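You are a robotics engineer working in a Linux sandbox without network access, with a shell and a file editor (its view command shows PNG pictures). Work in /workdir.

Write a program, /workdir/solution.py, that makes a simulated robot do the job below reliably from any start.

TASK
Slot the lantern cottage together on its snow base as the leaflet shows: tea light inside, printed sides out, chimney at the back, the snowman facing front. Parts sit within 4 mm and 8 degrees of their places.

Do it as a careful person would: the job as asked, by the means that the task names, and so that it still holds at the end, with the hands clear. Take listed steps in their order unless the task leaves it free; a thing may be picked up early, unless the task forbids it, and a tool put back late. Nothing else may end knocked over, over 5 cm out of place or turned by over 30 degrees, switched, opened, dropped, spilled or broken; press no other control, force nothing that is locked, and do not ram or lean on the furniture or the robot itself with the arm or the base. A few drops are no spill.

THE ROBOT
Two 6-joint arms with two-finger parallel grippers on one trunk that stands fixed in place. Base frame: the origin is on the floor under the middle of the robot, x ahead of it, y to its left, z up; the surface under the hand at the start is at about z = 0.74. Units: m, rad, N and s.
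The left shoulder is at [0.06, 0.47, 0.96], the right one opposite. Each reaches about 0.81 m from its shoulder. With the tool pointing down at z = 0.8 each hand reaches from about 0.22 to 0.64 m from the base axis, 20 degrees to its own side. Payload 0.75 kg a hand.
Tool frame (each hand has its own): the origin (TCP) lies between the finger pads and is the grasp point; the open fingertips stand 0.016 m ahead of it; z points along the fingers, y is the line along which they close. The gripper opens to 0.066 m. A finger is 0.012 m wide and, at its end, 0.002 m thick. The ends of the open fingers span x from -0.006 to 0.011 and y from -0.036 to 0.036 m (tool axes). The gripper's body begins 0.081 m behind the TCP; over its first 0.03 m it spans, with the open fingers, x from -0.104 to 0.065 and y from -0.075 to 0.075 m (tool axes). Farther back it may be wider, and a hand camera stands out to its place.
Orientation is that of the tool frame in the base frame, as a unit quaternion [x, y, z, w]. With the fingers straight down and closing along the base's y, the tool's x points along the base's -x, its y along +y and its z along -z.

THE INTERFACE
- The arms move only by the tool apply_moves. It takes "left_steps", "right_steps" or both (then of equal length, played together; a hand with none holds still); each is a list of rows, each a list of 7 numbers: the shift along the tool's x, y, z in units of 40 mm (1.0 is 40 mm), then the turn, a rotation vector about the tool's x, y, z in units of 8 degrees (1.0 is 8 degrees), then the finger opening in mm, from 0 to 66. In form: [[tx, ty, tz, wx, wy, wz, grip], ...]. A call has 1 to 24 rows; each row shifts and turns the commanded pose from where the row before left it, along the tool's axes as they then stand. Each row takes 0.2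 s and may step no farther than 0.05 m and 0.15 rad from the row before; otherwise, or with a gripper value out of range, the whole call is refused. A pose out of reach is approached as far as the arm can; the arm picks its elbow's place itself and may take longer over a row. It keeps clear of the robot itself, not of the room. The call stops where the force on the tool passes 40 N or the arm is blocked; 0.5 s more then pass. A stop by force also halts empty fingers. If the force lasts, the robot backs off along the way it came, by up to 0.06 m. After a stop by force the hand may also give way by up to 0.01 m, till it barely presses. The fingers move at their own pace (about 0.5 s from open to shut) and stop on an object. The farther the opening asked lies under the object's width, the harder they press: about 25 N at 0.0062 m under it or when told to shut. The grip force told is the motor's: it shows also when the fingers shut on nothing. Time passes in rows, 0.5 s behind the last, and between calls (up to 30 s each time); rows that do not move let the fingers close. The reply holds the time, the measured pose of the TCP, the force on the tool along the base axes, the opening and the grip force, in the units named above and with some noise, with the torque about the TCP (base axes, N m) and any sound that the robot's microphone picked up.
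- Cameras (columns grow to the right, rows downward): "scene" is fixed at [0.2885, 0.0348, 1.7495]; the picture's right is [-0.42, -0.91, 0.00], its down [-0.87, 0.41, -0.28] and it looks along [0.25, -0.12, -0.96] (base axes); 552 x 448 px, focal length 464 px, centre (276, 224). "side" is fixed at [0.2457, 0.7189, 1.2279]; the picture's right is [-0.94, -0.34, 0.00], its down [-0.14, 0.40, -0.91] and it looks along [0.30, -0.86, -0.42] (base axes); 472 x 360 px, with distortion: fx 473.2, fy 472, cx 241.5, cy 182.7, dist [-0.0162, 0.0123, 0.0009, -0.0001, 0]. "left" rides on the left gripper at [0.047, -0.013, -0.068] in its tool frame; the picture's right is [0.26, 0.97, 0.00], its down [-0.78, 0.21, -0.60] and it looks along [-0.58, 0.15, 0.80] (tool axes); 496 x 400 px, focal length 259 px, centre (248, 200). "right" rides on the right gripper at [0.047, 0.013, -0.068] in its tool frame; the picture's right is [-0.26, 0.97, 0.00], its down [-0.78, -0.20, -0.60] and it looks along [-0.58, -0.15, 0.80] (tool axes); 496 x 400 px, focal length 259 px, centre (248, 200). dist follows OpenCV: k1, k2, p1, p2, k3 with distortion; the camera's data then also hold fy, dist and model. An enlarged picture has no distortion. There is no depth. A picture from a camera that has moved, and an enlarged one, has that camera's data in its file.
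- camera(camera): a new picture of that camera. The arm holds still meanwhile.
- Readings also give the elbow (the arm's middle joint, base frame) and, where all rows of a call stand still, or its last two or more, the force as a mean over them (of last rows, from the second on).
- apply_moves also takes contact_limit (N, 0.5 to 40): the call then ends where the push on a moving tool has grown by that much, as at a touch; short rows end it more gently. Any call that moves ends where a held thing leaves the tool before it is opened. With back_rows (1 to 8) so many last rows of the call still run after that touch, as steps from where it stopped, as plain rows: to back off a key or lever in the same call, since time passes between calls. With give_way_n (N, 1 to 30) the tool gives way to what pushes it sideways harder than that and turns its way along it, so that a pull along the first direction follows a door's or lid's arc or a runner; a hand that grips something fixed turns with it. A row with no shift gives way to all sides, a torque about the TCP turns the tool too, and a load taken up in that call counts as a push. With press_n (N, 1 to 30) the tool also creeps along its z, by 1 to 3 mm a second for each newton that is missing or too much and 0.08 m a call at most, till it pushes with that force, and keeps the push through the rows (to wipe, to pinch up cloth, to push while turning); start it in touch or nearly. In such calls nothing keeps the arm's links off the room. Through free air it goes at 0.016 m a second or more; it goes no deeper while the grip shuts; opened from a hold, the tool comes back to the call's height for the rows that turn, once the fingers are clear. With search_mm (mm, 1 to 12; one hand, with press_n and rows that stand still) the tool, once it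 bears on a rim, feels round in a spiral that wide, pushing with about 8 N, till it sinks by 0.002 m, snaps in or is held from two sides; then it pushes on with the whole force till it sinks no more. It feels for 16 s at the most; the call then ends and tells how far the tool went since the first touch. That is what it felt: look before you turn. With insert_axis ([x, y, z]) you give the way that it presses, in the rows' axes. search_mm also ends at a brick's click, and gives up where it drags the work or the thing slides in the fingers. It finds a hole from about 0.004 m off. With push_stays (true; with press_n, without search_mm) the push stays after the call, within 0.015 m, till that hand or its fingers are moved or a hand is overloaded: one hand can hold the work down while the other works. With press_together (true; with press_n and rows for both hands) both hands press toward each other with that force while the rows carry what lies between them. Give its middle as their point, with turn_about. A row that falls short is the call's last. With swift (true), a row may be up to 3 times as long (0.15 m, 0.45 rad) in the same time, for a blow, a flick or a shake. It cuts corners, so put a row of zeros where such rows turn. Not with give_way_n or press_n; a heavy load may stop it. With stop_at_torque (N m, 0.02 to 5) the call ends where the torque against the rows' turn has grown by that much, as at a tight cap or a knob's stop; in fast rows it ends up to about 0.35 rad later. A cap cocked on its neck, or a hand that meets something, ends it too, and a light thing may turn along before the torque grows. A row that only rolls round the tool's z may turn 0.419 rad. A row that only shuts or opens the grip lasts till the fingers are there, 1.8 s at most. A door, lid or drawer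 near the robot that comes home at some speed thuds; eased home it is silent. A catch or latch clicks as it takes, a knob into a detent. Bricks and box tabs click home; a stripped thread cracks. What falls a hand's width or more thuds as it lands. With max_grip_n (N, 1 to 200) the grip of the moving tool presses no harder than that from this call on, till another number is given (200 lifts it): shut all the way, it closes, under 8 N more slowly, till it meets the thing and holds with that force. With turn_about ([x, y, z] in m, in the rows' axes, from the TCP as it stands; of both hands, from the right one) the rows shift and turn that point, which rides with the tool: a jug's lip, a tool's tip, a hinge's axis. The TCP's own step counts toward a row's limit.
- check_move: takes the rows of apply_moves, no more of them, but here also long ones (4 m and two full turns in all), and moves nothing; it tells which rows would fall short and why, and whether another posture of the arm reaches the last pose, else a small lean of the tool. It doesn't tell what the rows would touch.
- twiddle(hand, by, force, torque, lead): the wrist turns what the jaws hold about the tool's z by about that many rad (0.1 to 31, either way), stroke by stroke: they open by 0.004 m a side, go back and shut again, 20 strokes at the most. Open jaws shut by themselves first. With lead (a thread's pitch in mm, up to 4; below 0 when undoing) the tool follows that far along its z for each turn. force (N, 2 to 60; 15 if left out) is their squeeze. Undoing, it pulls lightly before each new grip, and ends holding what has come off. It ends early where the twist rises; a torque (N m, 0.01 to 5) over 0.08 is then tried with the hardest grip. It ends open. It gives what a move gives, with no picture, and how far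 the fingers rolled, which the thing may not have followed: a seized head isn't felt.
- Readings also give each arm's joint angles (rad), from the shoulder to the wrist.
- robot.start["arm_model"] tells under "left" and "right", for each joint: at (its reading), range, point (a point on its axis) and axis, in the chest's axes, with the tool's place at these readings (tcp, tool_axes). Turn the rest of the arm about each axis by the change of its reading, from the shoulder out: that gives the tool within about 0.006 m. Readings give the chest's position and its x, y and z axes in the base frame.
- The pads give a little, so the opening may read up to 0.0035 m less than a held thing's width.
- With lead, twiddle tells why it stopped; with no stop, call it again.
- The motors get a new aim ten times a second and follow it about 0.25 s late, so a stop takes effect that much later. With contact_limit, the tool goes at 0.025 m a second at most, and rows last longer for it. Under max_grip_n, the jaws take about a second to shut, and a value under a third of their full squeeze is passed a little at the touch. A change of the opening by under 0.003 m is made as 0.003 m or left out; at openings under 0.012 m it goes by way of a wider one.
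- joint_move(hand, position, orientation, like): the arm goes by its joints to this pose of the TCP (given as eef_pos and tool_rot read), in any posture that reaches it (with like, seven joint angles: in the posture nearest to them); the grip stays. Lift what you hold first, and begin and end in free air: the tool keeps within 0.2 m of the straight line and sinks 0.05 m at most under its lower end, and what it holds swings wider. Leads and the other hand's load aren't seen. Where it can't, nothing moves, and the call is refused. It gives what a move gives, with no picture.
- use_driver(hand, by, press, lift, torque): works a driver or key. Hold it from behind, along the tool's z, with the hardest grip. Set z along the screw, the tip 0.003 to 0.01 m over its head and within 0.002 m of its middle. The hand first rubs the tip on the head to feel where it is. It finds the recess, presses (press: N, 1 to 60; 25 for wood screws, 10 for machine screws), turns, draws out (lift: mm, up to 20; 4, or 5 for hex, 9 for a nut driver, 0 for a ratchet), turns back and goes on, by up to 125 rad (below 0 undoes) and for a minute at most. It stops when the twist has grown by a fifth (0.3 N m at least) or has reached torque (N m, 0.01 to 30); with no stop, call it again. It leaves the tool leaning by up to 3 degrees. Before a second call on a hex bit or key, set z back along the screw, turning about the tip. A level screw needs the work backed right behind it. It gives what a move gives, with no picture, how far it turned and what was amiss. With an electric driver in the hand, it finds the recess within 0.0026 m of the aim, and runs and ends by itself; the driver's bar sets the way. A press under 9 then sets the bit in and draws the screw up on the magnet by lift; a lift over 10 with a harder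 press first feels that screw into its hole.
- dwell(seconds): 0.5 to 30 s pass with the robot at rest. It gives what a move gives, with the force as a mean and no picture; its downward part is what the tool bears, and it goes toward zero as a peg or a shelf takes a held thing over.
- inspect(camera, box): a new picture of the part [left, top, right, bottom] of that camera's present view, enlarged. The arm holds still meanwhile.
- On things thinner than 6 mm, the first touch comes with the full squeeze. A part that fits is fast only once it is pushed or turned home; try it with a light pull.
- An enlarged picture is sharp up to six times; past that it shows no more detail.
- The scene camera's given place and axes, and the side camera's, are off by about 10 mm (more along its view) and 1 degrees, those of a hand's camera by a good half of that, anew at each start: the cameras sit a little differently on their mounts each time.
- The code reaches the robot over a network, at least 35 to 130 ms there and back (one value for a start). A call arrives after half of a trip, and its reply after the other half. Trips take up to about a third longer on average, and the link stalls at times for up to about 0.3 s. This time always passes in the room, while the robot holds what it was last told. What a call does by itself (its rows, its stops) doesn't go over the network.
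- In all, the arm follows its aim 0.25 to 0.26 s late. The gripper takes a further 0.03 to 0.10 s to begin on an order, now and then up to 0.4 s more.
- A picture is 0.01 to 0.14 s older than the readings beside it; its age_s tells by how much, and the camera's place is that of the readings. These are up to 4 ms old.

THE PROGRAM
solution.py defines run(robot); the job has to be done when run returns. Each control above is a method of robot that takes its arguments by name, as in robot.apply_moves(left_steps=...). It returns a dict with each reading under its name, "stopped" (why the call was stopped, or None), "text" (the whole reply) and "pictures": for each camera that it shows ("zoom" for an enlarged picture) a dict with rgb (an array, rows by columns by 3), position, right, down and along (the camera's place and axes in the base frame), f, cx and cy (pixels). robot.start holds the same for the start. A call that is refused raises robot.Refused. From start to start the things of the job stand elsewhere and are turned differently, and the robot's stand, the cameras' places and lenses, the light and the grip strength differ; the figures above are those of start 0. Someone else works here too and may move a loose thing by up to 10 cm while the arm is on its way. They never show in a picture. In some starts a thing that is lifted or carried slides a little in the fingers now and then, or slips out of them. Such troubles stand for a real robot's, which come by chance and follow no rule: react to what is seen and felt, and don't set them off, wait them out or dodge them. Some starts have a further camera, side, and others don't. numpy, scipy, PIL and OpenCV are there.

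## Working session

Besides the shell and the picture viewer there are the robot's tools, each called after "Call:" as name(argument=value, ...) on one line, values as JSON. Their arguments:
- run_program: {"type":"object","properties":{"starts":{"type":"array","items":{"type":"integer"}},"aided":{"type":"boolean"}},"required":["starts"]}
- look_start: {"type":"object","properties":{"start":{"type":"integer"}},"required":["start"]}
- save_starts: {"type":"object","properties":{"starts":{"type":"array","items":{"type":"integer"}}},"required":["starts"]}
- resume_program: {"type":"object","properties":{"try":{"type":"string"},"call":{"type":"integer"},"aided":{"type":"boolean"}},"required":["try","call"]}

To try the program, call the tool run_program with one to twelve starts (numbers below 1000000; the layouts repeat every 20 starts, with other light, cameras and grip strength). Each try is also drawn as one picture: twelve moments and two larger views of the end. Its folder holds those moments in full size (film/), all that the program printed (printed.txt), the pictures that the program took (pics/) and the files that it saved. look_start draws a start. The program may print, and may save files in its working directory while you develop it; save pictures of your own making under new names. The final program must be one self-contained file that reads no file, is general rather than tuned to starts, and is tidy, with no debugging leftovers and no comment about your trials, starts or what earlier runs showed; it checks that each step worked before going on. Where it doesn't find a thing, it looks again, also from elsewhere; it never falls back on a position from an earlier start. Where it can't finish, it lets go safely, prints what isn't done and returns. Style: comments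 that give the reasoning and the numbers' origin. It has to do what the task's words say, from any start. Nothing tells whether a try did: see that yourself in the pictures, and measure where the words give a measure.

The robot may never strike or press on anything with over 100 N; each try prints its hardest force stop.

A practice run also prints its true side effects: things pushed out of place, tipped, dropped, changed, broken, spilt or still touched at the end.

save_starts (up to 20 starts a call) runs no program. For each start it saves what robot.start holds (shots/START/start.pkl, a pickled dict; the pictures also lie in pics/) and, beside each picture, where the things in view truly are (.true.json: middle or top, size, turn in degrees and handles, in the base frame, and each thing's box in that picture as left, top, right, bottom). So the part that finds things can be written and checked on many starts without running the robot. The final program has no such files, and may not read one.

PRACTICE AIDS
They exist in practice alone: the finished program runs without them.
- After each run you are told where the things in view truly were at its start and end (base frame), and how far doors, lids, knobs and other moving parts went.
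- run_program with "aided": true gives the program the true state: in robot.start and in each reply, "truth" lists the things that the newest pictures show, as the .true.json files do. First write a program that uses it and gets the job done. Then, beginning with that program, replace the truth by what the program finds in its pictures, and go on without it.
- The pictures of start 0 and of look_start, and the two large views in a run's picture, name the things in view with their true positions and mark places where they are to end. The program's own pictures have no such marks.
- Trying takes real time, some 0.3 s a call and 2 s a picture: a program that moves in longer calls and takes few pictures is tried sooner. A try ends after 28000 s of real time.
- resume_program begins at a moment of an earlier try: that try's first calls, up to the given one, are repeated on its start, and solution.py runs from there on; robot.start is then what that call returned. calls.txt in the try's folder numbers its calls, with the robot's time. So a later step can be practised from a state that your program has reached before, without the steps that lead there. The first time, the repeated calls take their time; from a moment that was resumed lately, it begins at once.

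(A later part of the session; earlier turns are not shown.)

```bash
cd /workdir && mkdir -p bak/f && cp dev/p[1-9]_*.py dev/hooks.py bak/f && wc -l dev/p[1-9]_*.py dev/hooks.py && cat dev/mk.sh && cat dev/hooks.py && ls runs | tail -15
```

```text
    65 dev/p1_geom.py
    80 dev/p2_shape.py
   161 dev/p3_model.py
   337 dev/p4_vision.py
    44 dev/p5_link.py
   313 dev/p6_arm.py
   434 dev/p7_scene.py
   393 dev/p8_skills.py
   261 dev/p9_job.py
   124 dev/hooks.py
  2212 total
#!/bin/bash
cd /workdir; cat dev/p[1-8]_*.py ${1:-dev/p9_job.py} dev/hooks.py > solution.py; python3 -c "import solution"

# ===== development hooks =====
import pickle, copy, traceback, time, os, builtins
np.set_printoptions(precision=1,suppress=True,linewidth=200)
TIMES={}; LOG=[]; CALLS=[0]; NOW=[0]; TR=[]; BRIEF=[]; JOB=[None]; TRUTH=[None]
def tr(*a): TR.append(' '.join(map(str,a)))
def brief(*a): tr('***',*a); BRIEF.append(f'c{CALLS[0]} '+' '.join(map(str,a)))
def _overlay(pic,fit):
    im=np.ascontiguousarray(pic.rgb).copy()
    for m in fit.matches:
        if m[0] is pic:
            uv=pic.traced(*m[1:4])[1]; miss=fit.misses(*m[:5])[2]
            for u,e,s in zip(uv,miss,m[5]):
                cv2.circle(im,tuple(np.rint(u).astype(int)),1,(0,255,0) if abs(e)<1.5 and s>.25 else (255,0,255),-1)
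    return im
def _state(scene):
    return dict(reck=copy.deepcopy(scene.reckoner.__dict__),base=scene.base.pose.copy(),
      parts={n:(p.pose.copy(),p.parent.name if p.parent else None,p.known,p.placed,p.spread.copy()) for n,p in scene.parts.items()},
      arms={a.side:dict(joints=a.joints.copy(),hand=a.hand.pose.copy(),mount=a.camera.pose.copy(),opening=a.opening,aim=a.aim.copy(),sag=a.sag.copy(),grip=a.grip,reading=a.reading.copy()) for a in scene.rig.arms})
_Fit=Fit; LAST=[None]
class Fit(_Fit):
    def __init__(s,*a,**k): _Fit.__init__(s,*a,**k); LAST[0]=s
def _log(scene,arm,picture,st,im,**k):
    LOG.append(dict(side=arm.side,pic=dict(rgb=picture.rgb,f=picture.f,cx=picture.centre[0]+.5,cy=picture.centre[1]+.5),state=st,after=_state(scene),overlay=im,call=CALLS[0],truth=TRUTH[0],home=JOB[0].rig.home if JOB[0] else None,**k)); return len(LOG)-1
_reg=Scene.register
def _register(self,arm,picture,unsure=(),tries=2):
    st=_state(self); before=arm.hand.pose.copy(); ok=_reg(self,arm,picture,unsure,tries); f=LAST[0]
    i=_log(self,arm,picture,st,_overlay(picture,f),ok=ok,blunt=[n for n,p in self.parts.items() if p in unsure])
    fx=[b for b in self.things() if not b.rides_on(arm.hand)]
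    tr(f'  #{i} c{CALLS[0]} {arm.side[0]} z{picture.f/259.2:.1f}','ok' if ok else 'FAIL','%.2f/%d'%f.support(fx),'dh',to_six(inverse(before)@arm.hand.pose))
    if not ok and tries>1: brief('regfail',i)
    return ok
Scene.register=_register
_meas=Scene.measure
def _measure(self,picture,arm,part,guesses,spread):
    if LOG[-1]['pic']['rgb'] is not picture.rgb:
        i=_log(self,arm,picture,_state(self),np.ascontiguousarray(picture.rgb).copy()); tr(f'  #{i} c{CALLS[0]} {arm.side[0]} z{picture.f/259.2:.1f}')
    elif not TR[-1].startswith('  #'): tr('  #')
    before=part.pose.copy(); r=_meas(self,picture,arm,part,guesses,spread); e=LOG[-1]
    e['measure']=dict(part=part.name,guesses=guesses,spread=spread); e['after']=_state(self)
    for b,pl,w,s in picture.marks(self.bodies(arm)):
        if b is part:
            _,uv,nm=picture.traced(b,pl,w); off,sc=picture.seek(uv,nm,s,3)
            for u,o,q in zip(uv,off,sc): cv2.circle(e['overlay'],tuple(np.rint(u).astype(int)),1,(0,255,255) if abs(o)<1.5 and q>.25 else (255,128,0),-1)
    TR[-1]+=' | '+part.name+' %.2f/%d '%(r[0]/max(r[1],1),r[0])+('' if r[0] else f'(of {r[1]}) ')+str(to_six(inverse(before)@part.pose))
    return r
Scene.measure=_measure
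_search=Scene.search
def _search2(self,picture,arm,part):
    st=_state(self); r=_search(self,picture,arm,part); im=np.ascontiguousarray(picture.rgb).copy()
    if r:
        for b,pl,w,s in picture.marks(self.bodies(arm),4):
            if b is part:
                for u in picture.traced(b,pl,w)[1]: cv2.circle(im,tuple(np.rint(u).astype(int)),1,(255,255,0),-1)
    i=_log(self,arm,picture,st,im); tr(f'  #{i} c{CALLS[0]} search',part.name,r,apply(part.pose,part.middle),part.pose[:3,2].round(2).tolist(),round(heading(part.pose[:3,0]))); return r
Scene.search=_search2
def _trace(cls,name,show=lambda s,a,r:'',before=None):
    old=getattr(cls,name)
    def new(self,*a,**k):
        if before: tr(f'{name} c{CALLS[0]} t{NOW[0]:.0f}',before(self,a))
        try: r=old(self,*a,**k)
        except Trouble as e:
            if not hasattr(e,'told'): e.told=1; brief(name,'TROUBLE',e)
            raise
        if show: tr(f'  {name} c{CALLS[0]}',show(self,a,r))
        return r
    setattr(cls,name,new)
_settle=Arm.settle
def _settle2(s,point,place,*a,**k):
    ms=[]; f=s.aim_at
    def g(*x,**y): f(*x,**y); ms.append(place-apply(s.hand.pose,point))
    s.aim_at=g
    try: r=_settle(s,point,place,*a,**k)
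    finally: del s.aim_at
    tr(f'  settle c{CALLS[0]}',r,*ms); return r
Arm.settle=_settle2
_trace(Arm,'sink',lambda s,a,r:f'{a[1]:.1f} -> {apply(s.hand.pose,a[0])} F {s.force}')
_trace(Arm,'dip',lambda s,a,r:f'{a[1]:.1f} -> {apply(s.hand.pose,a[0])} F {s.force}')
_trace(Arm,'set_grip',lambda s,a,r:f'{s.side[0]} {a[0]} -> {s.opening:.1f}')
_trace(Hands,'travel',lambda s,a,r:f'{a[0].side[0]} to {a[1][:3,3]} err {gap_between(a[1],a[0].hand.pose)} t{NOW[0]:.0f}')
_trace(Hands,'grasp',None,lambda s,a:a[1].name+' lean %.0f'%(np.arccos(-(a[1].world()@a[2])[2,2])/DEG))
_trace(Hands,'seat',None,lambda s,a:a[1].name+f' {a[2].world()[:3,3]}')
_trace(Hands,'set_down',None,lambda s,a:a[1].name+f' {a[2][:3,3]}')
_trace(Hands,'let_go',None,lambda s,a:f'err {a[1].error()}')
_trace(Hands,'feel_depth',lambda s,a,r:f'{a[1].pose[:3,3]}',lambda s,a:f'{a[1].pose[:3,3]}')
_trace(Hands,'find',None,lambda s,a:a[0].name)
_trace(Hands,'slide',lambda s,a,r:f'board {to_six(s.rig.reckoner.board)}',lambda s,a:f'{to_six(a[0])}')
_trace(Scene,'calibrate',lambda s,a,r:f'{r} {a[0].camera.pose[:3,3]}')
_trace(Part,'sits',lambda s,a,r:f'{s.name} {r} {s.error()}')
_trace(Job,'review',lambda s,a,r:f'{r}',lambda s,a:'')
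_trace(Hands,'recover',None,lambda s,a:f'{a[0].name} lost={a[1]}')
_trace(Job,'locate_board',lambda s,a,r:f'{to_six(s.rig.reckoner.board)}')
_snap=Scene.snap
def _snap2(self,arm,*a,**k):
    p=_snap(self,arm,*a,**k); return p
def print(*a): brief('PRINT',*a)
_init=Job.__init__
def _init2(s,*a): _init(s,*a); JOB[0]=s
Job.__init__=_init2
class Counted:
    def __init__(s,robot): s._r=robot; s.start=robot.start; s.Refused=robot.Refused
    def __getattr__(s,n):
        f=getattr(s._r,n)
        def g(**k):
            CALLS[0]+=1; t=time.time(); r=f(**k); TIMES[n]=TIMES.get(n,0)+time.time()-t; NOW[0]=r.get('t',NOW[0])
            if NOW[0]>1150 and n=='camera': raise RuntimeError('time cap')
            if r.get('truth'): TRUTH[0]=r['truth']
            if r.get('stopped'): brief('STOPPED',r['stopped'])
            snd=[l for l in r['text'].split('\n') if 'sound' in l.lower() or 'heard' in l.lower()]
            if snd: brief('SOUND',snd)
            return r
        return g
_run=run
def run(robot):
    t=time.time(); t0=time.process_time()
    try: _run(Counted(robot))
    except Exception as e:
        tr(traceback.format_exc()); brief('EXC',repr(e))
        try:
            for c in ('left','right','scene'): robot.camera(camera=c)
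        except Exception: pass
    pickle.dump(LOG,open('log.pkl','wb')); open('trace.txt','w').write('\n'.join(TR)+'\n')
    builtins.print('; '.join(BRIEF)[-700:])
    builtins.print({k:int(v) for k,v in TIMES.items()},'placed',sum(p.placed for p in JOB[0].parts.values()),'real',int(time.time()-t),'cpu',int(time.process_time()-t0),'sim',int(NOW[0]),'calls',CALLS[0],'pics',len(LOG))
035_start71
035_start73
035_start76
035_start77
035_start78
035_start79
mock0_
mock11_
mock13_
mock16_
mock17_
mock18_
mock1_
mock2_
mock7_
```

```bash
cd /workdir && cat dev/p9_*.py
```

```text
# ---------------------------------------------------------------------------------------------
# The job. Neither arm reaches both its racks and the far slots with the tool upright, so the
# board is slid toward the arm at work, and back to its place at the end.
# ---------------------------------------------------------------------------------------------

LOOSE = {"roof": (-110, 230, 0), "tea light": (-110, 170, 0), "chimney": (-135, -80, 0)}  # where to look first


class Job:
    def __init__(self, robot):
        self.rig = Rig(robot, shift(z=BOARD_Z))
        self.scene = Scene(self.rig)
        self.hands, self.parts = Hands(self.scene), self.scene.parts
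        self.house, self.garden = list(self.parts.values())[:7], list(self.parts.values())[7:]
        self.surveyed = False

    def locate_board(self):
        """Finds the board roughly; if the first pictures don't show it, in new ones with the arms elsewhere."""
        board = find_board(self.rig.robot.start["pictures"].values())
        for aside in (230, 400):
            if board is None:
                self.rig.together({arm: arm.swing(arm.joints, arm.posture(pointing_down(
                    360, aside * np.sign(arm.link.shoulder[1]), 310, 0))) for arm in self.rig.arms})
                board = find_board([self.rig.robot.camera(camera=name)["pictures"][name]
                                    for name in self.rig.robot.start["pictures"]])
        if board is None:
            raise Trouble("the board is nowhere to be seen")
        self.rig.reckoner.board = self.rig.home = board
        for arm in self.rig.arms:
            arm.hand.pose = self.rig.reckoner.hand_at(arm, arm.joints)

    def survey(self):
        """Calibrates both cameras, and finds the board's exact place and the loose parts."""
        self.locate_board()
        for name, spot in LOOSE.items():
            self.parts[name].pose = shift(*spot)
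        for arm, spot, names in ((self.rig.left, (-125, 200, 0), ("roof", "tea light")),
                                 (self.rig.right, (-135, -90, 0), ("chimney",))):
            for height in (250, 200):
                self.hands.view(spot, height, [arm])
                if self.scene.calibrate(arm):
                    break
            else:
                raise Trouble(f"the {arm.side} fingers aren't seen")
            picture = self.scene.look(arm)
            if "chimney" in names:
                picture = self.scene.snap(arm, spot, 2.3)
            for name in names:
                self.scene.search(picture, arm, self.parts[name])
        self.rig.home, self.surveyed = self.rig.reckoner.board, True

    def persist(self, done, attempt, part, tries=6):
        """Makes attempts at a part until done says so; after a trouble the hands back off and look."""
        for _ in range(tries):
            if done():
                return
            try:
                attempt()
            except Trouble as trouble:
                print(f"{part.name}: {trouble}")
                self.hands.recover(part, isinstance(trouble, Lost))
        if not done():
            raise Trouble(f"the {part.name} doesn't get to its place")

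    def free_places(self, part):
        """Sets of poses in which a part can be put down at the board's front left, the nearest first."""
        tree, lean = self.scene.obstacles([part]), part.world()[2, 2]
        # Upright parts stay so. An upturned chimney is let go tipped over so far that it falls on its side.
        rest = part.grounded(turn(Y_AXIS, 0 if lean > 0.7 else 90 if lean > -0.7 else 110))
        spots = itertools.product((-120, -105, -90), range(-110, 291, 20))
        for x, y in sorted(spots, key=lambda spot: np.linalg.norm(spot - part.world()[:2, 3])):
            poses = [shift(x, y) @ turn(Z_AXIS, yaw) @ rest @ turn(Z_AXIS, roll)
                     for yaw in range(0, 360, 90) for roll in range(0, 360, 90 if lean < 0.7 else 360)]
            yield [pose for pose in poses if on_board(apply(pose, part.corners), -8).all()
                   and room(tree, pose, part.shape.points()) > 16]

    def put_aside(self, part):
        """Puts a part down on a free place of the board, with the nearer hand that can."""
        world = apply(self.rig.reckoner.board, part.world()[:3, 3])
        arms = sorted(self.rig.arms, key=lambda arm: np.linalg.norm(arm.link.shoulder - world))
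        for poses in filter(None, self.free_places(part)):
            for arm in arms:
                plan = self.hands.choose(arm, part, poses, 40)
                if plan:
                    self.hands.take(arm, part, plan[0])
                    self.hands.set_down(arm, part, plan[1])
                    part.awkward = False
                    return
        if part.parent is None:  # with the board where it was, both hands reach more of it
            self.return_board()
        raise Lost(f"no hand can put the {part.name} on the board")

    def gather(self, part, lower_than=np.inf):
        """Sees that a part is found, and that a loose one rides along on the board and isn't on its head."""
        def done():
            bottom = apply(part.pose, part.corners)[:, 2].min()
            handy = -4 < bottom < lower_than and part.pose[2, 2] > -0.7 and not part.awkward
            return part.known and part.parent is None and (handy or part.placed or not part.loose)

        self.persist(done, lambda: self.put_aside(part) if part.known else self.hands.find(part), part)

    def bring_board(self, arm):
        """Slides the board as little as will let the arm carry the parts that it has yet to put in."""
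        # The roof and the chimney may have to come off again. The height is that of the tool with the tallest load.
        own, height = ((self.house, 190), (self.garden, 240))[arm.index]
        parts = [part for part in own if not part.placed or part in self.house[5:]]
        spots = np.array([pose[:3, 3] for part in parts for pose in (part.pose, part.footing() @ part.goals[0])])
        reach = np.sqrt(STRETCH ** 2 - (BOARD_Z + height - WRIST[2] - arm.link.shoulder[2]) ** 2) - 8

        def excess(board):
            return np.linalg.norm((apply(board, spots) - arm.link.shoulder)[:, :2], axis=1).max() - reach

        def cost(board):
            cramped = TRUNK_FRONT + 95 - apply(board, spots)[:, 0].min()  # the wrist needs that much room
            return 50 * max(excess(board), 0) + 3 * max(cramped, 0) + np.linalg.norm((board - home)[:2, 3])

        home = self.rig.home
        if parts and excess(self.rig.reckoner.board) > 4:
            # The leaflet stands just behind the board, which may overhang the table's front by a fifth.
            self.hands.slide(min((shift(-pull, aside) @ home for pull in range(20, 116, 5)
                                  for aside in range(-240, 251, 5) if pull == 20 or home[0, 3] - pull >= 395), key=cost))

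    def empty_hands(self):
        """A held plate goes back into its rack; a loose part, or a plate that won't go in, onto the board."""
        for arm in self.rig.arms:
            for part in self.hands.held(arm):
                def empty():
                    return part.parent is None

                try:
                    if not part.loose:
                        self.persist(empty, lambda: self.hands.seat(arm, part, Node(part.rack), [RACK_DEPTH]), part, 2)
                except Trouble as trouble:
                    print(trouble)
                self.persist(empty, lambda: self.put_aside(part), part, 2)

    def install(self, arm, part):
        def attempt():
            if part.parent is None and (part.awkward or not part.known):
                self.gather(part)
                return self.bring_board(arm)
            leaning = not part.loose and part.parent is None and np.abs(part.error()[:3] / [6, 6, 2]).max() < 1
            targets = [part.support.world() @ goal for goal in part.goals]
            plan = self.hands.choose(arm, part, targets, 0 if leaning else part.gates[0] + 25)
            if plan is None:
                self.empty_hands()
                part.awkward = part.loose
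                raise Lost(f"the {arm.side} arm can't bring the {part.name} to its place")
            if leaning:
                self.hands.grasp(arm, part, plan[0])
                self.hands.stand(arm, part, plan[1])
            else:
                place = Node(plan[1])
                place.attach(part.support)
                self.hands.take(arm, part, plan[0])
                self.hands.seat(arm, part, place, part.gates)
            self.scene.check(arm, part, self.house[1:3] * ("wall" in part.name))

        self.persist(lambda: part.placed or isinstance(part.support, Part) and not part.support.placed, attempt, part, 8)
        self.empty_hands()

    def review(self, parts, arms=None):
        """Looks at the house from the side, which shows how its plates lean. True if these parts sit well."""
        middle = (RING_X, 0, 45)
        doubted = {part: "unclear" for part in parts if part.placed}
        # From square to the side, both gables' edges show against the snow. A doubt gets a second view.
        for height, tilt in ((190, 24), (160, 32)):
            arm = self.hands.view(middle, height, arms, tilt, SIDE) if doubted else None
            if arm is None:
                continue
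            whole, close = self.scene.look(arm), self.scene.snap(arm, middle, 2.4)
            for part in list(doubted):
                doubted[part] = self.scene.sight(close if part in self.house else whole, arm, part,
                                                 SLOTTED if "gable" in part.name else LOOSE_FIT)
                if part.sits() and doubted[part] != "gone":
                    del doubted[part]
        for part, verdict in doubted.items():
            part.known = verdict != "gone"
            part.placed = part.known and part.sits()
        return all(part.placed for part in parts)

    def build_house(self):
        arm, (light, *gables), walls, (roof, chimney) = self.rig.left, self.house[:3], self.house[3:5], self.house[5:]

        def set_gables(slant):
            for gable in gables:
                gable.slant = slant
                gable.placed = gable.placed and gable.sits()
                self.install(arm, gable)

        for part in self.house:
            self.gather(part)
        self.bring_board(arm)
        for part in (chimney, roof):  # they come off again if they or what is under them are amiss
            if not all(under.placed for under in self.house[:self.house.index(part) + 1]):
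                part.placed = False
                self.gather(part, 30)
        self.install(arm, light)
        for _ in range(3):
            if roof.placed:
                break
            for wall in walls:
                if not wall.placed:
                    set_gables(SLANT)  # upright, they would leave it only 1 mm at each end
                    self.install(arm, wall)
            set_gables(0.0)
            if self.review(gables + walls, [arm]):
                self.install(arm, roof)
        self.install(arm, chimney)
        self.review(gables + [roof, chimney], [arm])

    def build_garden(self):
        self.bring_board(self.rig.right)
        for part in self.garden:
            self.install(self.rig.right, part)
        self.review(self.house[1:3] + self.house[5:] + self.garden, [self.rig.right])

    def return_board(self):
        # A little short of where it lay, so that it can't run into the leaflet's stand.
        place = shift(-15) @ self.rig.home
        if np.linalg.norm((place - self.rig.reckoner.board)[:2, 3]) > 20:
            self.hands.slide(place)

    def advance(self):
        """Does the first stage that is still open. True once the finished cottage has passed a last look."""
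        self.empty_hands()
        if not self.surveyed:
            self.survey()
        elif not all(part.placed for part in self.house):
            self.build_house()
        elif not all(part.placed for part in self.garden):
            self.build_garden()
        else:
            self.return_board()
            return self.review(self.house[5:] + self.garden)
        return False

    def wind_up(self):
        """Leaves nothing in the hands, the board where it was, and the arms clear."""
        steps = [self.empty_hands, self.return_board] if self.surveyed else []
        for step in steps + [lambda arm=arm: self.hands.park(arm) for arm in self.rig.arms]:
            try:
                step()
            except (Trouble, Hopeless) as trouble:
                print(f"While winding up: {trouble}")


def run(robot):
    job, troubles = Job(robot), 0
    for _ in range(14):  # four stages, if nothing has to be done again
        try:
            if job.advance():
                break
        except (Trouble, Hopeless) as trouble:
            print(trouble)
            troubles += 1
            if troubles == 4 or isinstance(trouble, Hopeless):
                break
    job.wind_up()
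    missing = [name for name, part in job.parts.items() if not part.placed]
    print(f"Not in place: {', '.join(missing)}." if missing else "The cottage is built.")
```

```bash
cd /workdir && cat dev/p8_*.py
```

```text
# ---------------------------------------------------------------------------------------------
# Handling the parts.
# ---------------------------------------------------------------------------------------------

MARGIN = 17.0  # kept from everything on the way: the readings' errors and the arm's lag
APPROACH = 45.0  # behind a grip, for the look before it
HOVER = 3.0  # over a slot's mouth for the last look
FRONT, SIDE = (0, 30, -30, 60, -60, 90, -90), (100, 90, 75, 55, 30)  # a camera's turns toward its arm's side


class Hands:
    def __init__(self, scene):
        self.scene, self.rig = scene, scene.rig

    def held(self, arm):
        return [part for part in self.scene.parts.values() if part.parent is arm.hand]

    def route(self, arm, joints, goal, hull, tree, margin):
        """A way that rises as far as the things on it demand, swings over and comes down to the goal, or None."""
        reckoner = self.rig.reckoner
        here = reckoner.hand_at(arm, joints)

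        def clear(posture):
            pose = reckoner.hand_at(arm, posture)
            return (headroom(pose, hull) > margin + 5 and room(tree, pose, hull, margin + 1) > margin
                    and not arm.barred(pose))

        rises = range(0, 260, 15)
        starts = {up: reckoner.joints_for(arm, shift(z=up) @ here, joints) for up in rises}
        ends = {up: arm.posture(shift(z=up) @ goal) for up in rises}
        starts, ends = ({up: posture for up, posture in own.items() if posture is not None and clear(posture)}
                        for own in (starts, ends))
        shares = np.linspace(0, 1, 33)[1:-1][np.argsort(np.arange(1, 32) % 4 > 0, kind="stable")]  # coarse ones first
        for up, down in sorted(itertools.product(starts, ends), key=lambda pair: sum(pair) + 0.2 * max(pair)):
            if all(clear(starts[up] + (ends[down] - starts[up]) * share) for share in shares):
                path = arm.line(shift(z=up) @ here, start=joints) if up else [joints]
                path += arm.swing(path[-1], ends[down])[1:]
                return path + (arm.line(goal, start=path[-1])[1:] if down else [])
        return None

    def travel(self, arm, goal):
        held = self.held(arm)
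        tree, hull = self.scene.obstacles(held), self.scene.hull(arm, max(arm.opening, arm.grip), held)
        for margin in (MARGIN, 0.6 * MARGIN):
            path = self.route(arm, arm.joints, goal, hull, tree, margin)
            if path:
                return arm.follow(path)
        raise Trouble(f"there is no clear way for the {arm.side} arm")

    def park(self, arm):
        """Out to its own side, where it hides nothing and the other arm has room."""
        spot = inverse(self.rig.reckoner.board) @ pointing_down(300, arm.link.shoulder[1] * 0.95, BOARD_Z + 230, 0)
        if np.linalg.norm(gap_between(arm.hand.pose, spot)[:3]) > 40:
            self.travel(arm, spot)

    def make_way(self, arm, goal):
        """Parks the other arm if this one is to work near it."""
        other = self.rig.arms[1 - arm.index]
        if (other.hand.pose[1, 3] - goal[1, 3]) * np.sign(other.link.shoulder[1]) < 270:
            self.park(other)

    def vantage(self, arm, point, height, tilt, yaws):
        """A pose from which the camera sees a point clear of the fingers, 15 degrees off the tool's axis."""
        for above, yaw in itertools.product((height, height - 30, height - 60), yaws):
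            pose = shift(*point) @ turn(Z_AXIS, yaw) @ turn(Y_AXIS, -tilt) @ pointing_down(0, 0, above, 0)
            pose = pose @ shift(0.28 * (above + 68) - 47)  # the camera sits at 47 and -68 mm in the tool's frame
            if arm.posture(pose) is not None:
                return pose
        return None

    def view(self, point, height=250, arms=None, tilt=0, yaws=FRONT):
        """Brings the nearer camera over a point of the board. Returns its arm, or None if out of reach."""
        world = apply(self.rig.reckoner.board, point)
        for arm in arms or sorted(self.rig.arms, key=lambda arm: np.linalg.norm(arm.link.shoulder - world)):
            pose = self.vantage(arm, point, height, tilt, np.multiply(yaws, -np.sign(arm.link.shoulder[1])))
            if pose is not None:
                self.make_way(arm, pose)
                arm.grip = 0 if self.held(arm) else 66
                self.travel(arm, pose)
                return arm
        return None

    def find(self, part):
        """Looks for a part, first where it was last known to be, also from the side, and then ever farther off."""
        small = part.radius < 15
        last = np.minimum(apply(part.pose, part.middle), (np.inf, np.inf, 45))  # it may have been lost in mid-air
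        grid = [np.array([x, y, 0.0]) for x in (-150, -20, 90) for y in np.linspace(-300, 300, 5 if small else 3)]
        grid.sort(key=lambda spot: np.linalg.norm(spot - last))
        near = [(last, 240, 0, FRONT), (last, 200, 24, SIDE), (last, 200, 24, FRONT)]
        first = part.searches % 3  # if it has to be sought again, then from another side
        views = near[first:] + near[:first] + [(spot, 250, *way) for way in ((0, FRONT), (15, SIDE)) for spot in grid]
        part.known, part.searches, aimed = False, part.searches + 1, False
        while views:
            spot, height, tilt, yaws = views.pop(0)
            arm = self.view(spot, height, None, tilt, yaws)
            if arm is None:
                continue
            picture = self.scene.look(arm, (), spot, 2.3 if small else 1)
            if self.scene.search(picture, arm, part):
                if aimed or picture.inside(picture.project(apply(part.pose, part.corners)), -5).all():
                    return
                views.insert(0, (apply(part.pose, part.middle), 240, 0, FRONT))  # the border cuts it off: aim at it
                part.known, aimed = False, True
        raise Hopeless(f"the {part.name} is nowhere to be seen")

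    def choose(self, arm, part, targets, lift):
        """The grip and the target that the arm reaches with the most room around the gripper, or None."""
        tree, wrist = self.scene.obstacles([part]), arm.wrist.shape.points()
        hulls = self.scene.hull(arm, part.opening), self.scene.hull(arm, part.release)

        def rating(pose, hull, rise, least):
            """None if the hand can't be there."""
            fingers = min(room(tree, pose, hull, 12), 12 if headroom(pose, hull) > 0 else -1)
            body = min(room(tree, pose, wrist), headroom(pose, wrist))
            if fingers < least or body < 7:
                return None
            postures = [arm.posture(way) for way in (pose, shift(z=rise) @ pose, pose @ shift(z=-APPROACH * least))]
            if any(joints is None for joints in postures):
                return None
            roll, forearm = postures[0][5], postures[0][3]
            strain = 0.01 * (abs(roll) + abs(roll - arm.joints[5])) + 0.04 * abs(forearm) + 25 * (1 + pose[2, 2])
            return fingers + min(body, 15) + 0.2 * body - strain

        if part.parent is not None:  # it is in a hand already
            grip = inverse(part.pose)
            ratings = [rating(target @ grip, hulls[1], lift, 0) for target in targets]
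            options = [(value, k) for k, value in enumerate(ratings) if value is not None and part.parent is arm.hand]
            return (grip, targets[max(options)[1]]) if options else None
        options = []
        for grip in part.grips:
            first = rating(part.world() @ grip, hulls[0], 60, 1) if (part.world() @ grip)[2, 2] < -0.75 else None
            if first is not None:
                for target in targets:
                    last = rating(target @ grip, hulls[1], lift, 0) if (target @ grip)[2, 2] < 0.1 else None
                    if last is not None:
                        failures = sum(grip is vain for vain in part.vain)
                        options.append((first + last - 30 * failures, len(options), grip, target))
        for _, _, grip, target in sorted(options, reverse=True)[:8]:
            load = np.r_[self.scene.hull(arm, part.width), apply(inverse(grip), part.shape.points())]
            if self.route(arm, arm.posture(part.world() @ grip), shift(z=lift) @ target @ grip, load, tree, MARGIN):
                return grip, target
        return None

    def grasp(self, arm, part, grip):
        """Comes over a part, looks how it stands by now, and shuts the fingers on it."""
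        self.make_way(arm, part.world())
        arm.grip = part.opening
        part.vain.append(grip)
        self.travel(arm, part.world() @ grip @ shift(z=-APPROACH))
        spread = part.spread + (part.freedom(1.5, 2) if part.loose else 0)
        if self.scene.sight(self.scene.look(arm, [part]), arm, part, spread) != "seen":
            raise Lost(f"the {part.name} isn't where it was")
        part.vain.pop()
        goal = part.world() @ grip
        arm.follow(arm.line(goal, 10))
        miss = gap_between(arm.hand.pose, goal)
        if np.abs(miss[:2]).max() > 1.8 or abs(miss[2]) > 2.5:
            arm.settle(np.zeros(3), goal[:3, 3], 1.4, 3)
        arm.set_grip(0)
        part.attach(arm.hand)
        # The pads square it up and centre it; it keeps what they leave free.
        part.pose = to_pose(to_six(part.pose @ grip) * [1, 0, 1, 0, 1, 0]) @ inverse(grip)
        part.placed = False

    def take(self, arm, part, grip):
        if part.parent is None:
            self.grasp(arm, part, grip)
            arm.follow(arm.line(shift(z=30) @ arm.hand.pose, 8))
        self.check_hold(arm, part, fresh=True)

    def recover(self, part, lost):
        """After a trouble: backs the hands off whatever they were at, and sees whether the part is still held."""
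        for arm in self.rig.arms:
            if arm.hand.pose[2, 3] < 140 and arm.posture(shift(z=50) @ arm.hand.pose) is not None:
                arm.relax()
                self.back_off(arm)
            if part.parent is arm.hand:
                try:
                    self.check_hold(arm, part, fresh=True)
                    lost = False
                except Lost:
                    arm.set_grip(66)
                    part.attach(None)
                    lost = True
        part.known = part.known and not lost

    def check_hold(self, arm, part, point=None, fresh=False):
        """Measures the held part, with a close look at a point if one is given.

        It may slide and turn between the pads; across them it stays as first seen.
        """
        carry, pads = adjoint(inverse(part.pose)), shift(z=FINGERTIP / 2)
        sigmas = [1.5, 0.3, 2, 0.4, 1.5, 0.5] if fresh else [1.5, 0.15, 2, 0.2, 2 + 2 * part.knocked, 0.2]
        slips = [np.eye(4), shift(*arm.hand.pose[2, :3] * -6)]
        slips += [pads @ turn(Y_AXIS, angle) @ inverse(pads) for angle in (5, -5) if part.knocked]
        picture = self.scene.look(arm, [part], point, 1 if point is None else part.zoom)
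        found, expected = self.scene.measure(picture, arm, part, [slip @ part.pose for slip in slips],
                                             carry @ np.diag(np.square(sigmas)) @ carry.T)
        part.knocked = False
        # The opening tells of a wide part; a plate is no thicker than the pads give.
        if not (abs(arm.opening - part.width + 1.5) < 3.5 if part.width > 6 else found > min(0.35 * expected, 14)):
            raise Lost(f"the {part.name} isn't in the hand")

    def let_go(self, arm, part):
        if not part.drop:
            arm.relax()
        arm.set_grip(part.release)
        part.attach(None)
        self.back_off(arm)

    def back_off(self, arm):
        arm.follow(arm.line(shift(z=50) @ arm.hand.pose, 14))

    def lower(self, arm, point, floor, reach):
        """Sinks the hand until a point of it is at the floor or stalls. True if within reach of the floor."""
        def left():
            return apply(arm.hand.pose, point)[2] - floor

        owed = 0.0  # commanded but not gone, which presses with about 1.5 N a mm
        while left() > 1 and owed < (3 if left() < reach else 6):
            before = left()
            step = min(before + 1.5, 9 if owed < 3 else 3)
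            arm.sink(point, step)
            owed = max(owed + step - (before - left()), 0)
        return left() < reach

    def ease_in(self, arm, point, gate, floor):
        """Sinks a point of the hand through a gate with hardly a push. False if it stalls on the rim."""
        def depth():
            return gate - apply(arm.hand.pose, point)[2]

        arm.dip(point, 3.2 - depth())
        for short_of in (-0.8, -0.8, 2.6):  # the shoulder often sticks at first; on the rim it gets one push only
            if depth() < short_of:
                arm.dip(point, 2.2)
        if 1.7 < depth() < gate - floor - 1.5:  # a chamfer lets it go 1.3 mm in vain
            arm.sink(point, gate - floor - depth())
        return depth() > 2.6

    def feel_depth(self, arm, part, beside):
        """Touches down beside a slot, to feel how deep the held plate sits in the fingers."""
        point = apply(part.pose, part.lead)
        arm.settle(point, beside + (HOVER + 3) * Z_AXIS, 1.5, 2)
        self.lower(arm, point, beside[2] - TAB, 0)
        part.pose = inverse(arm.hand.pose) @ shift(z=beside[2] - apply(arm.hand.pose, point)[2]) @ part.world()

    def seat(self, arm, part, place, gates):
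        """Lowers the held part through the gates until it sits at the place, and lets go."""
        def above(height):
            return shift(z=height) @ place.world() @ inverse(part.pose)

        def check_support():
            if isinstance(place.parent, Part) and not self.scene.check(arm, place.parent):
                raise Trouble(f"the {place.parent.name} has left its place")

        def lift(height):
            rise = height + HOVER + 4 - apply(part.world(), part.lead)[2]
            if part.drop:
                arm.dip(apply(part.pose, part.lead), -rise - 2)
            else:
                arm.follow(arm.line(shift(z=rise) @ arm.hand.pose, 4), learn=False)

        self.make_way(arm, place.world())
        wall = "wall" in part.name
        entry = max(gates[0], GABLE[1][1] * wall)  # a wall must first pass the gables
        self.travel(arm, above(entry + 13))
        self.check_hold(arm, part)
        check_support()
        path = arm.line(above(entry + HOVER + 3), 6)
        if entry > gates[0]:
            path += arm.line(above(gates[0] + HOVER + 3), 8, path[-1])[1:]
        arm.follow(path)
        for gate, stop in zip(gates, [gate + HOVER + 3 for gate in gates[1:]] + [part.drop]):
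            for attempt, offset in enumerate(((0, 0), (0, 0), (0, 1.3), (0, -1.3), (1, 0), (-1, 0), (0, 2.6), (0, -2.6))):
                for _ in range(3):  # the hand turns with the part if that has turned in the fingers
                    mouth = apply(place.world(), part.lead + gate * Z_AXIS)
                    # The look takes in the part's near corner, too.
                    self.check_hold(arm, part, mouth + (arm.camera.world()[:3, 3] - mouth) * [0.3, 0.3, 0])
                    if abs(to_six(inverse(place.world()) @ part.world())[3]) < 2.5:
                        break
                    arm.follow(arm.line(above(gate + HOVER + 3), 4))
                point, way = apply(part.pose, part.lead), gate - stop
                arm.settle(point, apply(place.world(), part.lead + (*offset, gate + HOVER)), 0.6 if part.drop else 0.8)
                # A plate that stalls on the rim may read as 4 mm deep, so it has to get 6 mm in.
                if (self.ease_in(arm, point, mouth[2], mouth[2] - way) if part.drop
                        else self.lower(arm, point, mouth[2] - way, max(min(way - 6, way / 2), 2.5))):
                    break
                part.knocked = True
                lift(mouth[2])
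                if attempt == 0 and gate <= RACK_DEPTH and not part.loose:  # a wall keeps between the gables
                    self.feel_depth(arm, part, apply(place.world(), part.lead + (5 if wall else -5, 0, gate)))
                    lift(mouth[2])
                check_support()
            else:
                raise Trouble(f"the {part.name} doesn't go in")
        self.stand(arm, part, place.world())

    def stand(self, arm, part, target):
        """Lets go of a part that sits at the target; a plate that isn't as it should lean is tipped so first."""
        target = target @ turn(Y_AXIS, -part.slant)
        if not part.loose and abs(to_six(inverse(target) @ part.world())[4]) > 1.2:
            lifted = shift(z=part.world()[2, 3] - target[2, 3] + 0.5)
            arm.follow(arm.line(lifted @ target @ inverse(part.pose), 3), learn=False)
        self.let_go(arm, part)
        part.pose, part.spread = target, np.diag(np.square(SLOTTED))

    def set_down(self, arm, part, target):
        """Puts the held part down on a free place of the board."""
        self.make_way(arm, target)
        self.travel(arm, shift(z=20) @ target @ inverse(part.pose))
        self.check_hold(arm, part)
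        arm.follow(arm.line(shift(z=5) @ target @ inverse(part.pose), 6))
        self.lower(arm, np.zeros(3), arm.hand.pose[2, 3] - headroom(part.world(), part.corners), 3)
        self.let_go(arm, part)
        part.known = False  # it is to be seen afresh how it came to rest

    def rack_grip(self, arm, move):
        """Where this hand holds the board while it slides: at one of the racks, clear of the parts."""
        options, hull = [], self.scene.hull(arm, 30)
        everything = self.scene.obstacles([self.scene.board])
        for name, (x, y, width) in RACKS.items():
            if y * arm.link.shoulder[1] < 0:
                continue
            part = self.scene.parts[name]
            others = everything if part.placed else self.scene.obstacles([self.scene.board, part])
            for yaw, lean in itertools.product((90, -90), (0, 12, 24)):
                tips = shift(x, y + np.sign(y) * width / 4 * (lean > 0), 4) @ turn(X_AXIS, -lean * np.sign(y))
                grip = tips @ pointing_down(0, 0, FINGERTIP, yaw)
                postures = [arm.posture(place @ grip @ shift(z=-back))
                            for place in (np.eye(4), move) for back in (0, 90)]
                if all(joints is not None for joints in postures):
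                    space = min(room(others, grip, hull), room(everything, grip, arm.wrist.shape.points()), 18)
                    # Racks far apart steer best, and near the board's middle line they twist it least.
                    liking = abs(y) / 40 - abs(x + 20) / 50 - lean / 8 - abs(postures[0][5]) / 100
                    if space > 4:
                        options.append((space + liking, len(options), grip))
        if not options:
            raise Trouble(f"the {arm.side} hand reaches no rack to slide the board by")
        return max(options)[2]

    def slide(self, goal):
        """Slides the board to a pose in the base frame, with a rack in each hand."""
        reckoner, arms = self.rig.reckoner, self.rig.arms
        grips = {arm: self.rack_grip(arm, inverse(reckoner.board) @ goal) for arm in arms}
        for arm in sorted(arms, key=lambda arm: abs(arm.hand.pose[1, 3])):  # the one over the middle first
            arm.grip = 32
            self.travel(arm, grips[arm] @ shift(z=-75))
            self.scene.look(arm)
        self.rig.together({arm: arm.line(grips[arm] @ shift(z=-12), 14) for arm in arms})
        self.rig.together({arm: arm.line(grips[arm], 4) for arm in arms})
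        self.rig.set_grips(0)
        holds = {arm: arm.hand.pose.copy() for arm in arms}

        def moved():
            """How the board has moved, as the fingertips tell."""
            (a, b), (c, d) = ([apply(pose, [0, 0, FINGERTIP - 5]) for pose in poses]
                              for poses in (holds.values(), [arm.hand.pose for arm in arms]))
            rot = turn(Z_AXIS, wrap(heading(d - c) - heading(b - a)))
            return shift(*((c + d) / 2 - apply(rot, (a + b) / 2))[:2]) @ rot

        # The soft joints trail their aims under the board's drag, so each leg leads by what the last lacked.
        whole = gap_between(np.eye(4), inverse(reckoner.board) @ goal) * [1, 1, 0, 0, 0, 1]
        legs = int(np.linalg.norm(whole[:2]) / 80) + 1
        leads = {arm: arm.sag.copy() for arm in arms}
        paths = {arm: [arm.joints] for arm in arms}
        try:
            for leg in range(legs + 2):
                shares = np.linspace(min(leg / legs, 1), min((leg + 1) / legs, 1), 8 if leg < legs else 4)[1:]
                rows = {}
                for arm in arms:
                    path = paths[arm] = paths[arm][-1:]
                    for share in shares:
                        path.append(reckoner.joints_for(arm, to_pose(whole * share) @ holds[arm], path[-1]))
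                        if path[-1] is None:
                            raise Trouble(f"the {arm.side} arm can't follow the board")
                    before = arm.lag()
                    rows[arm] = arm.rows_to([arm.link.forward(joints + before + (leads[arm] - before) * min(k / 3, 1))[0]
                                             for k, joints in enumerate(path) if k])
                self.rig.play(rows)
                for arm in arms:
                    leads[arm] = arm.sag + np.clip(leads[arm] - arm.sag + 0.6 * (paths[arm][-1] - arm.joints), -6, 6)
                if leg >= legs - 1 and np.abs(to_six(moved()) - whole).max() < 6:
                    break
        finally:
            self.rig.play({arm: arm.rows_to([arm.link.forward(arm.joints + arm.sag)[0]] * 2) for arm in arms})
            reckoner.board = reckoner.board @ moved()
            reckoner.doubt_board(4, 0.7)
            self.rig.set_grips(32)
            self.rig.together({arm: arm.line(arm.hand.pose @ shift(z=-85), 16) for arm in arms})
        for arm in arms:
            self.scene.look(arm)
```

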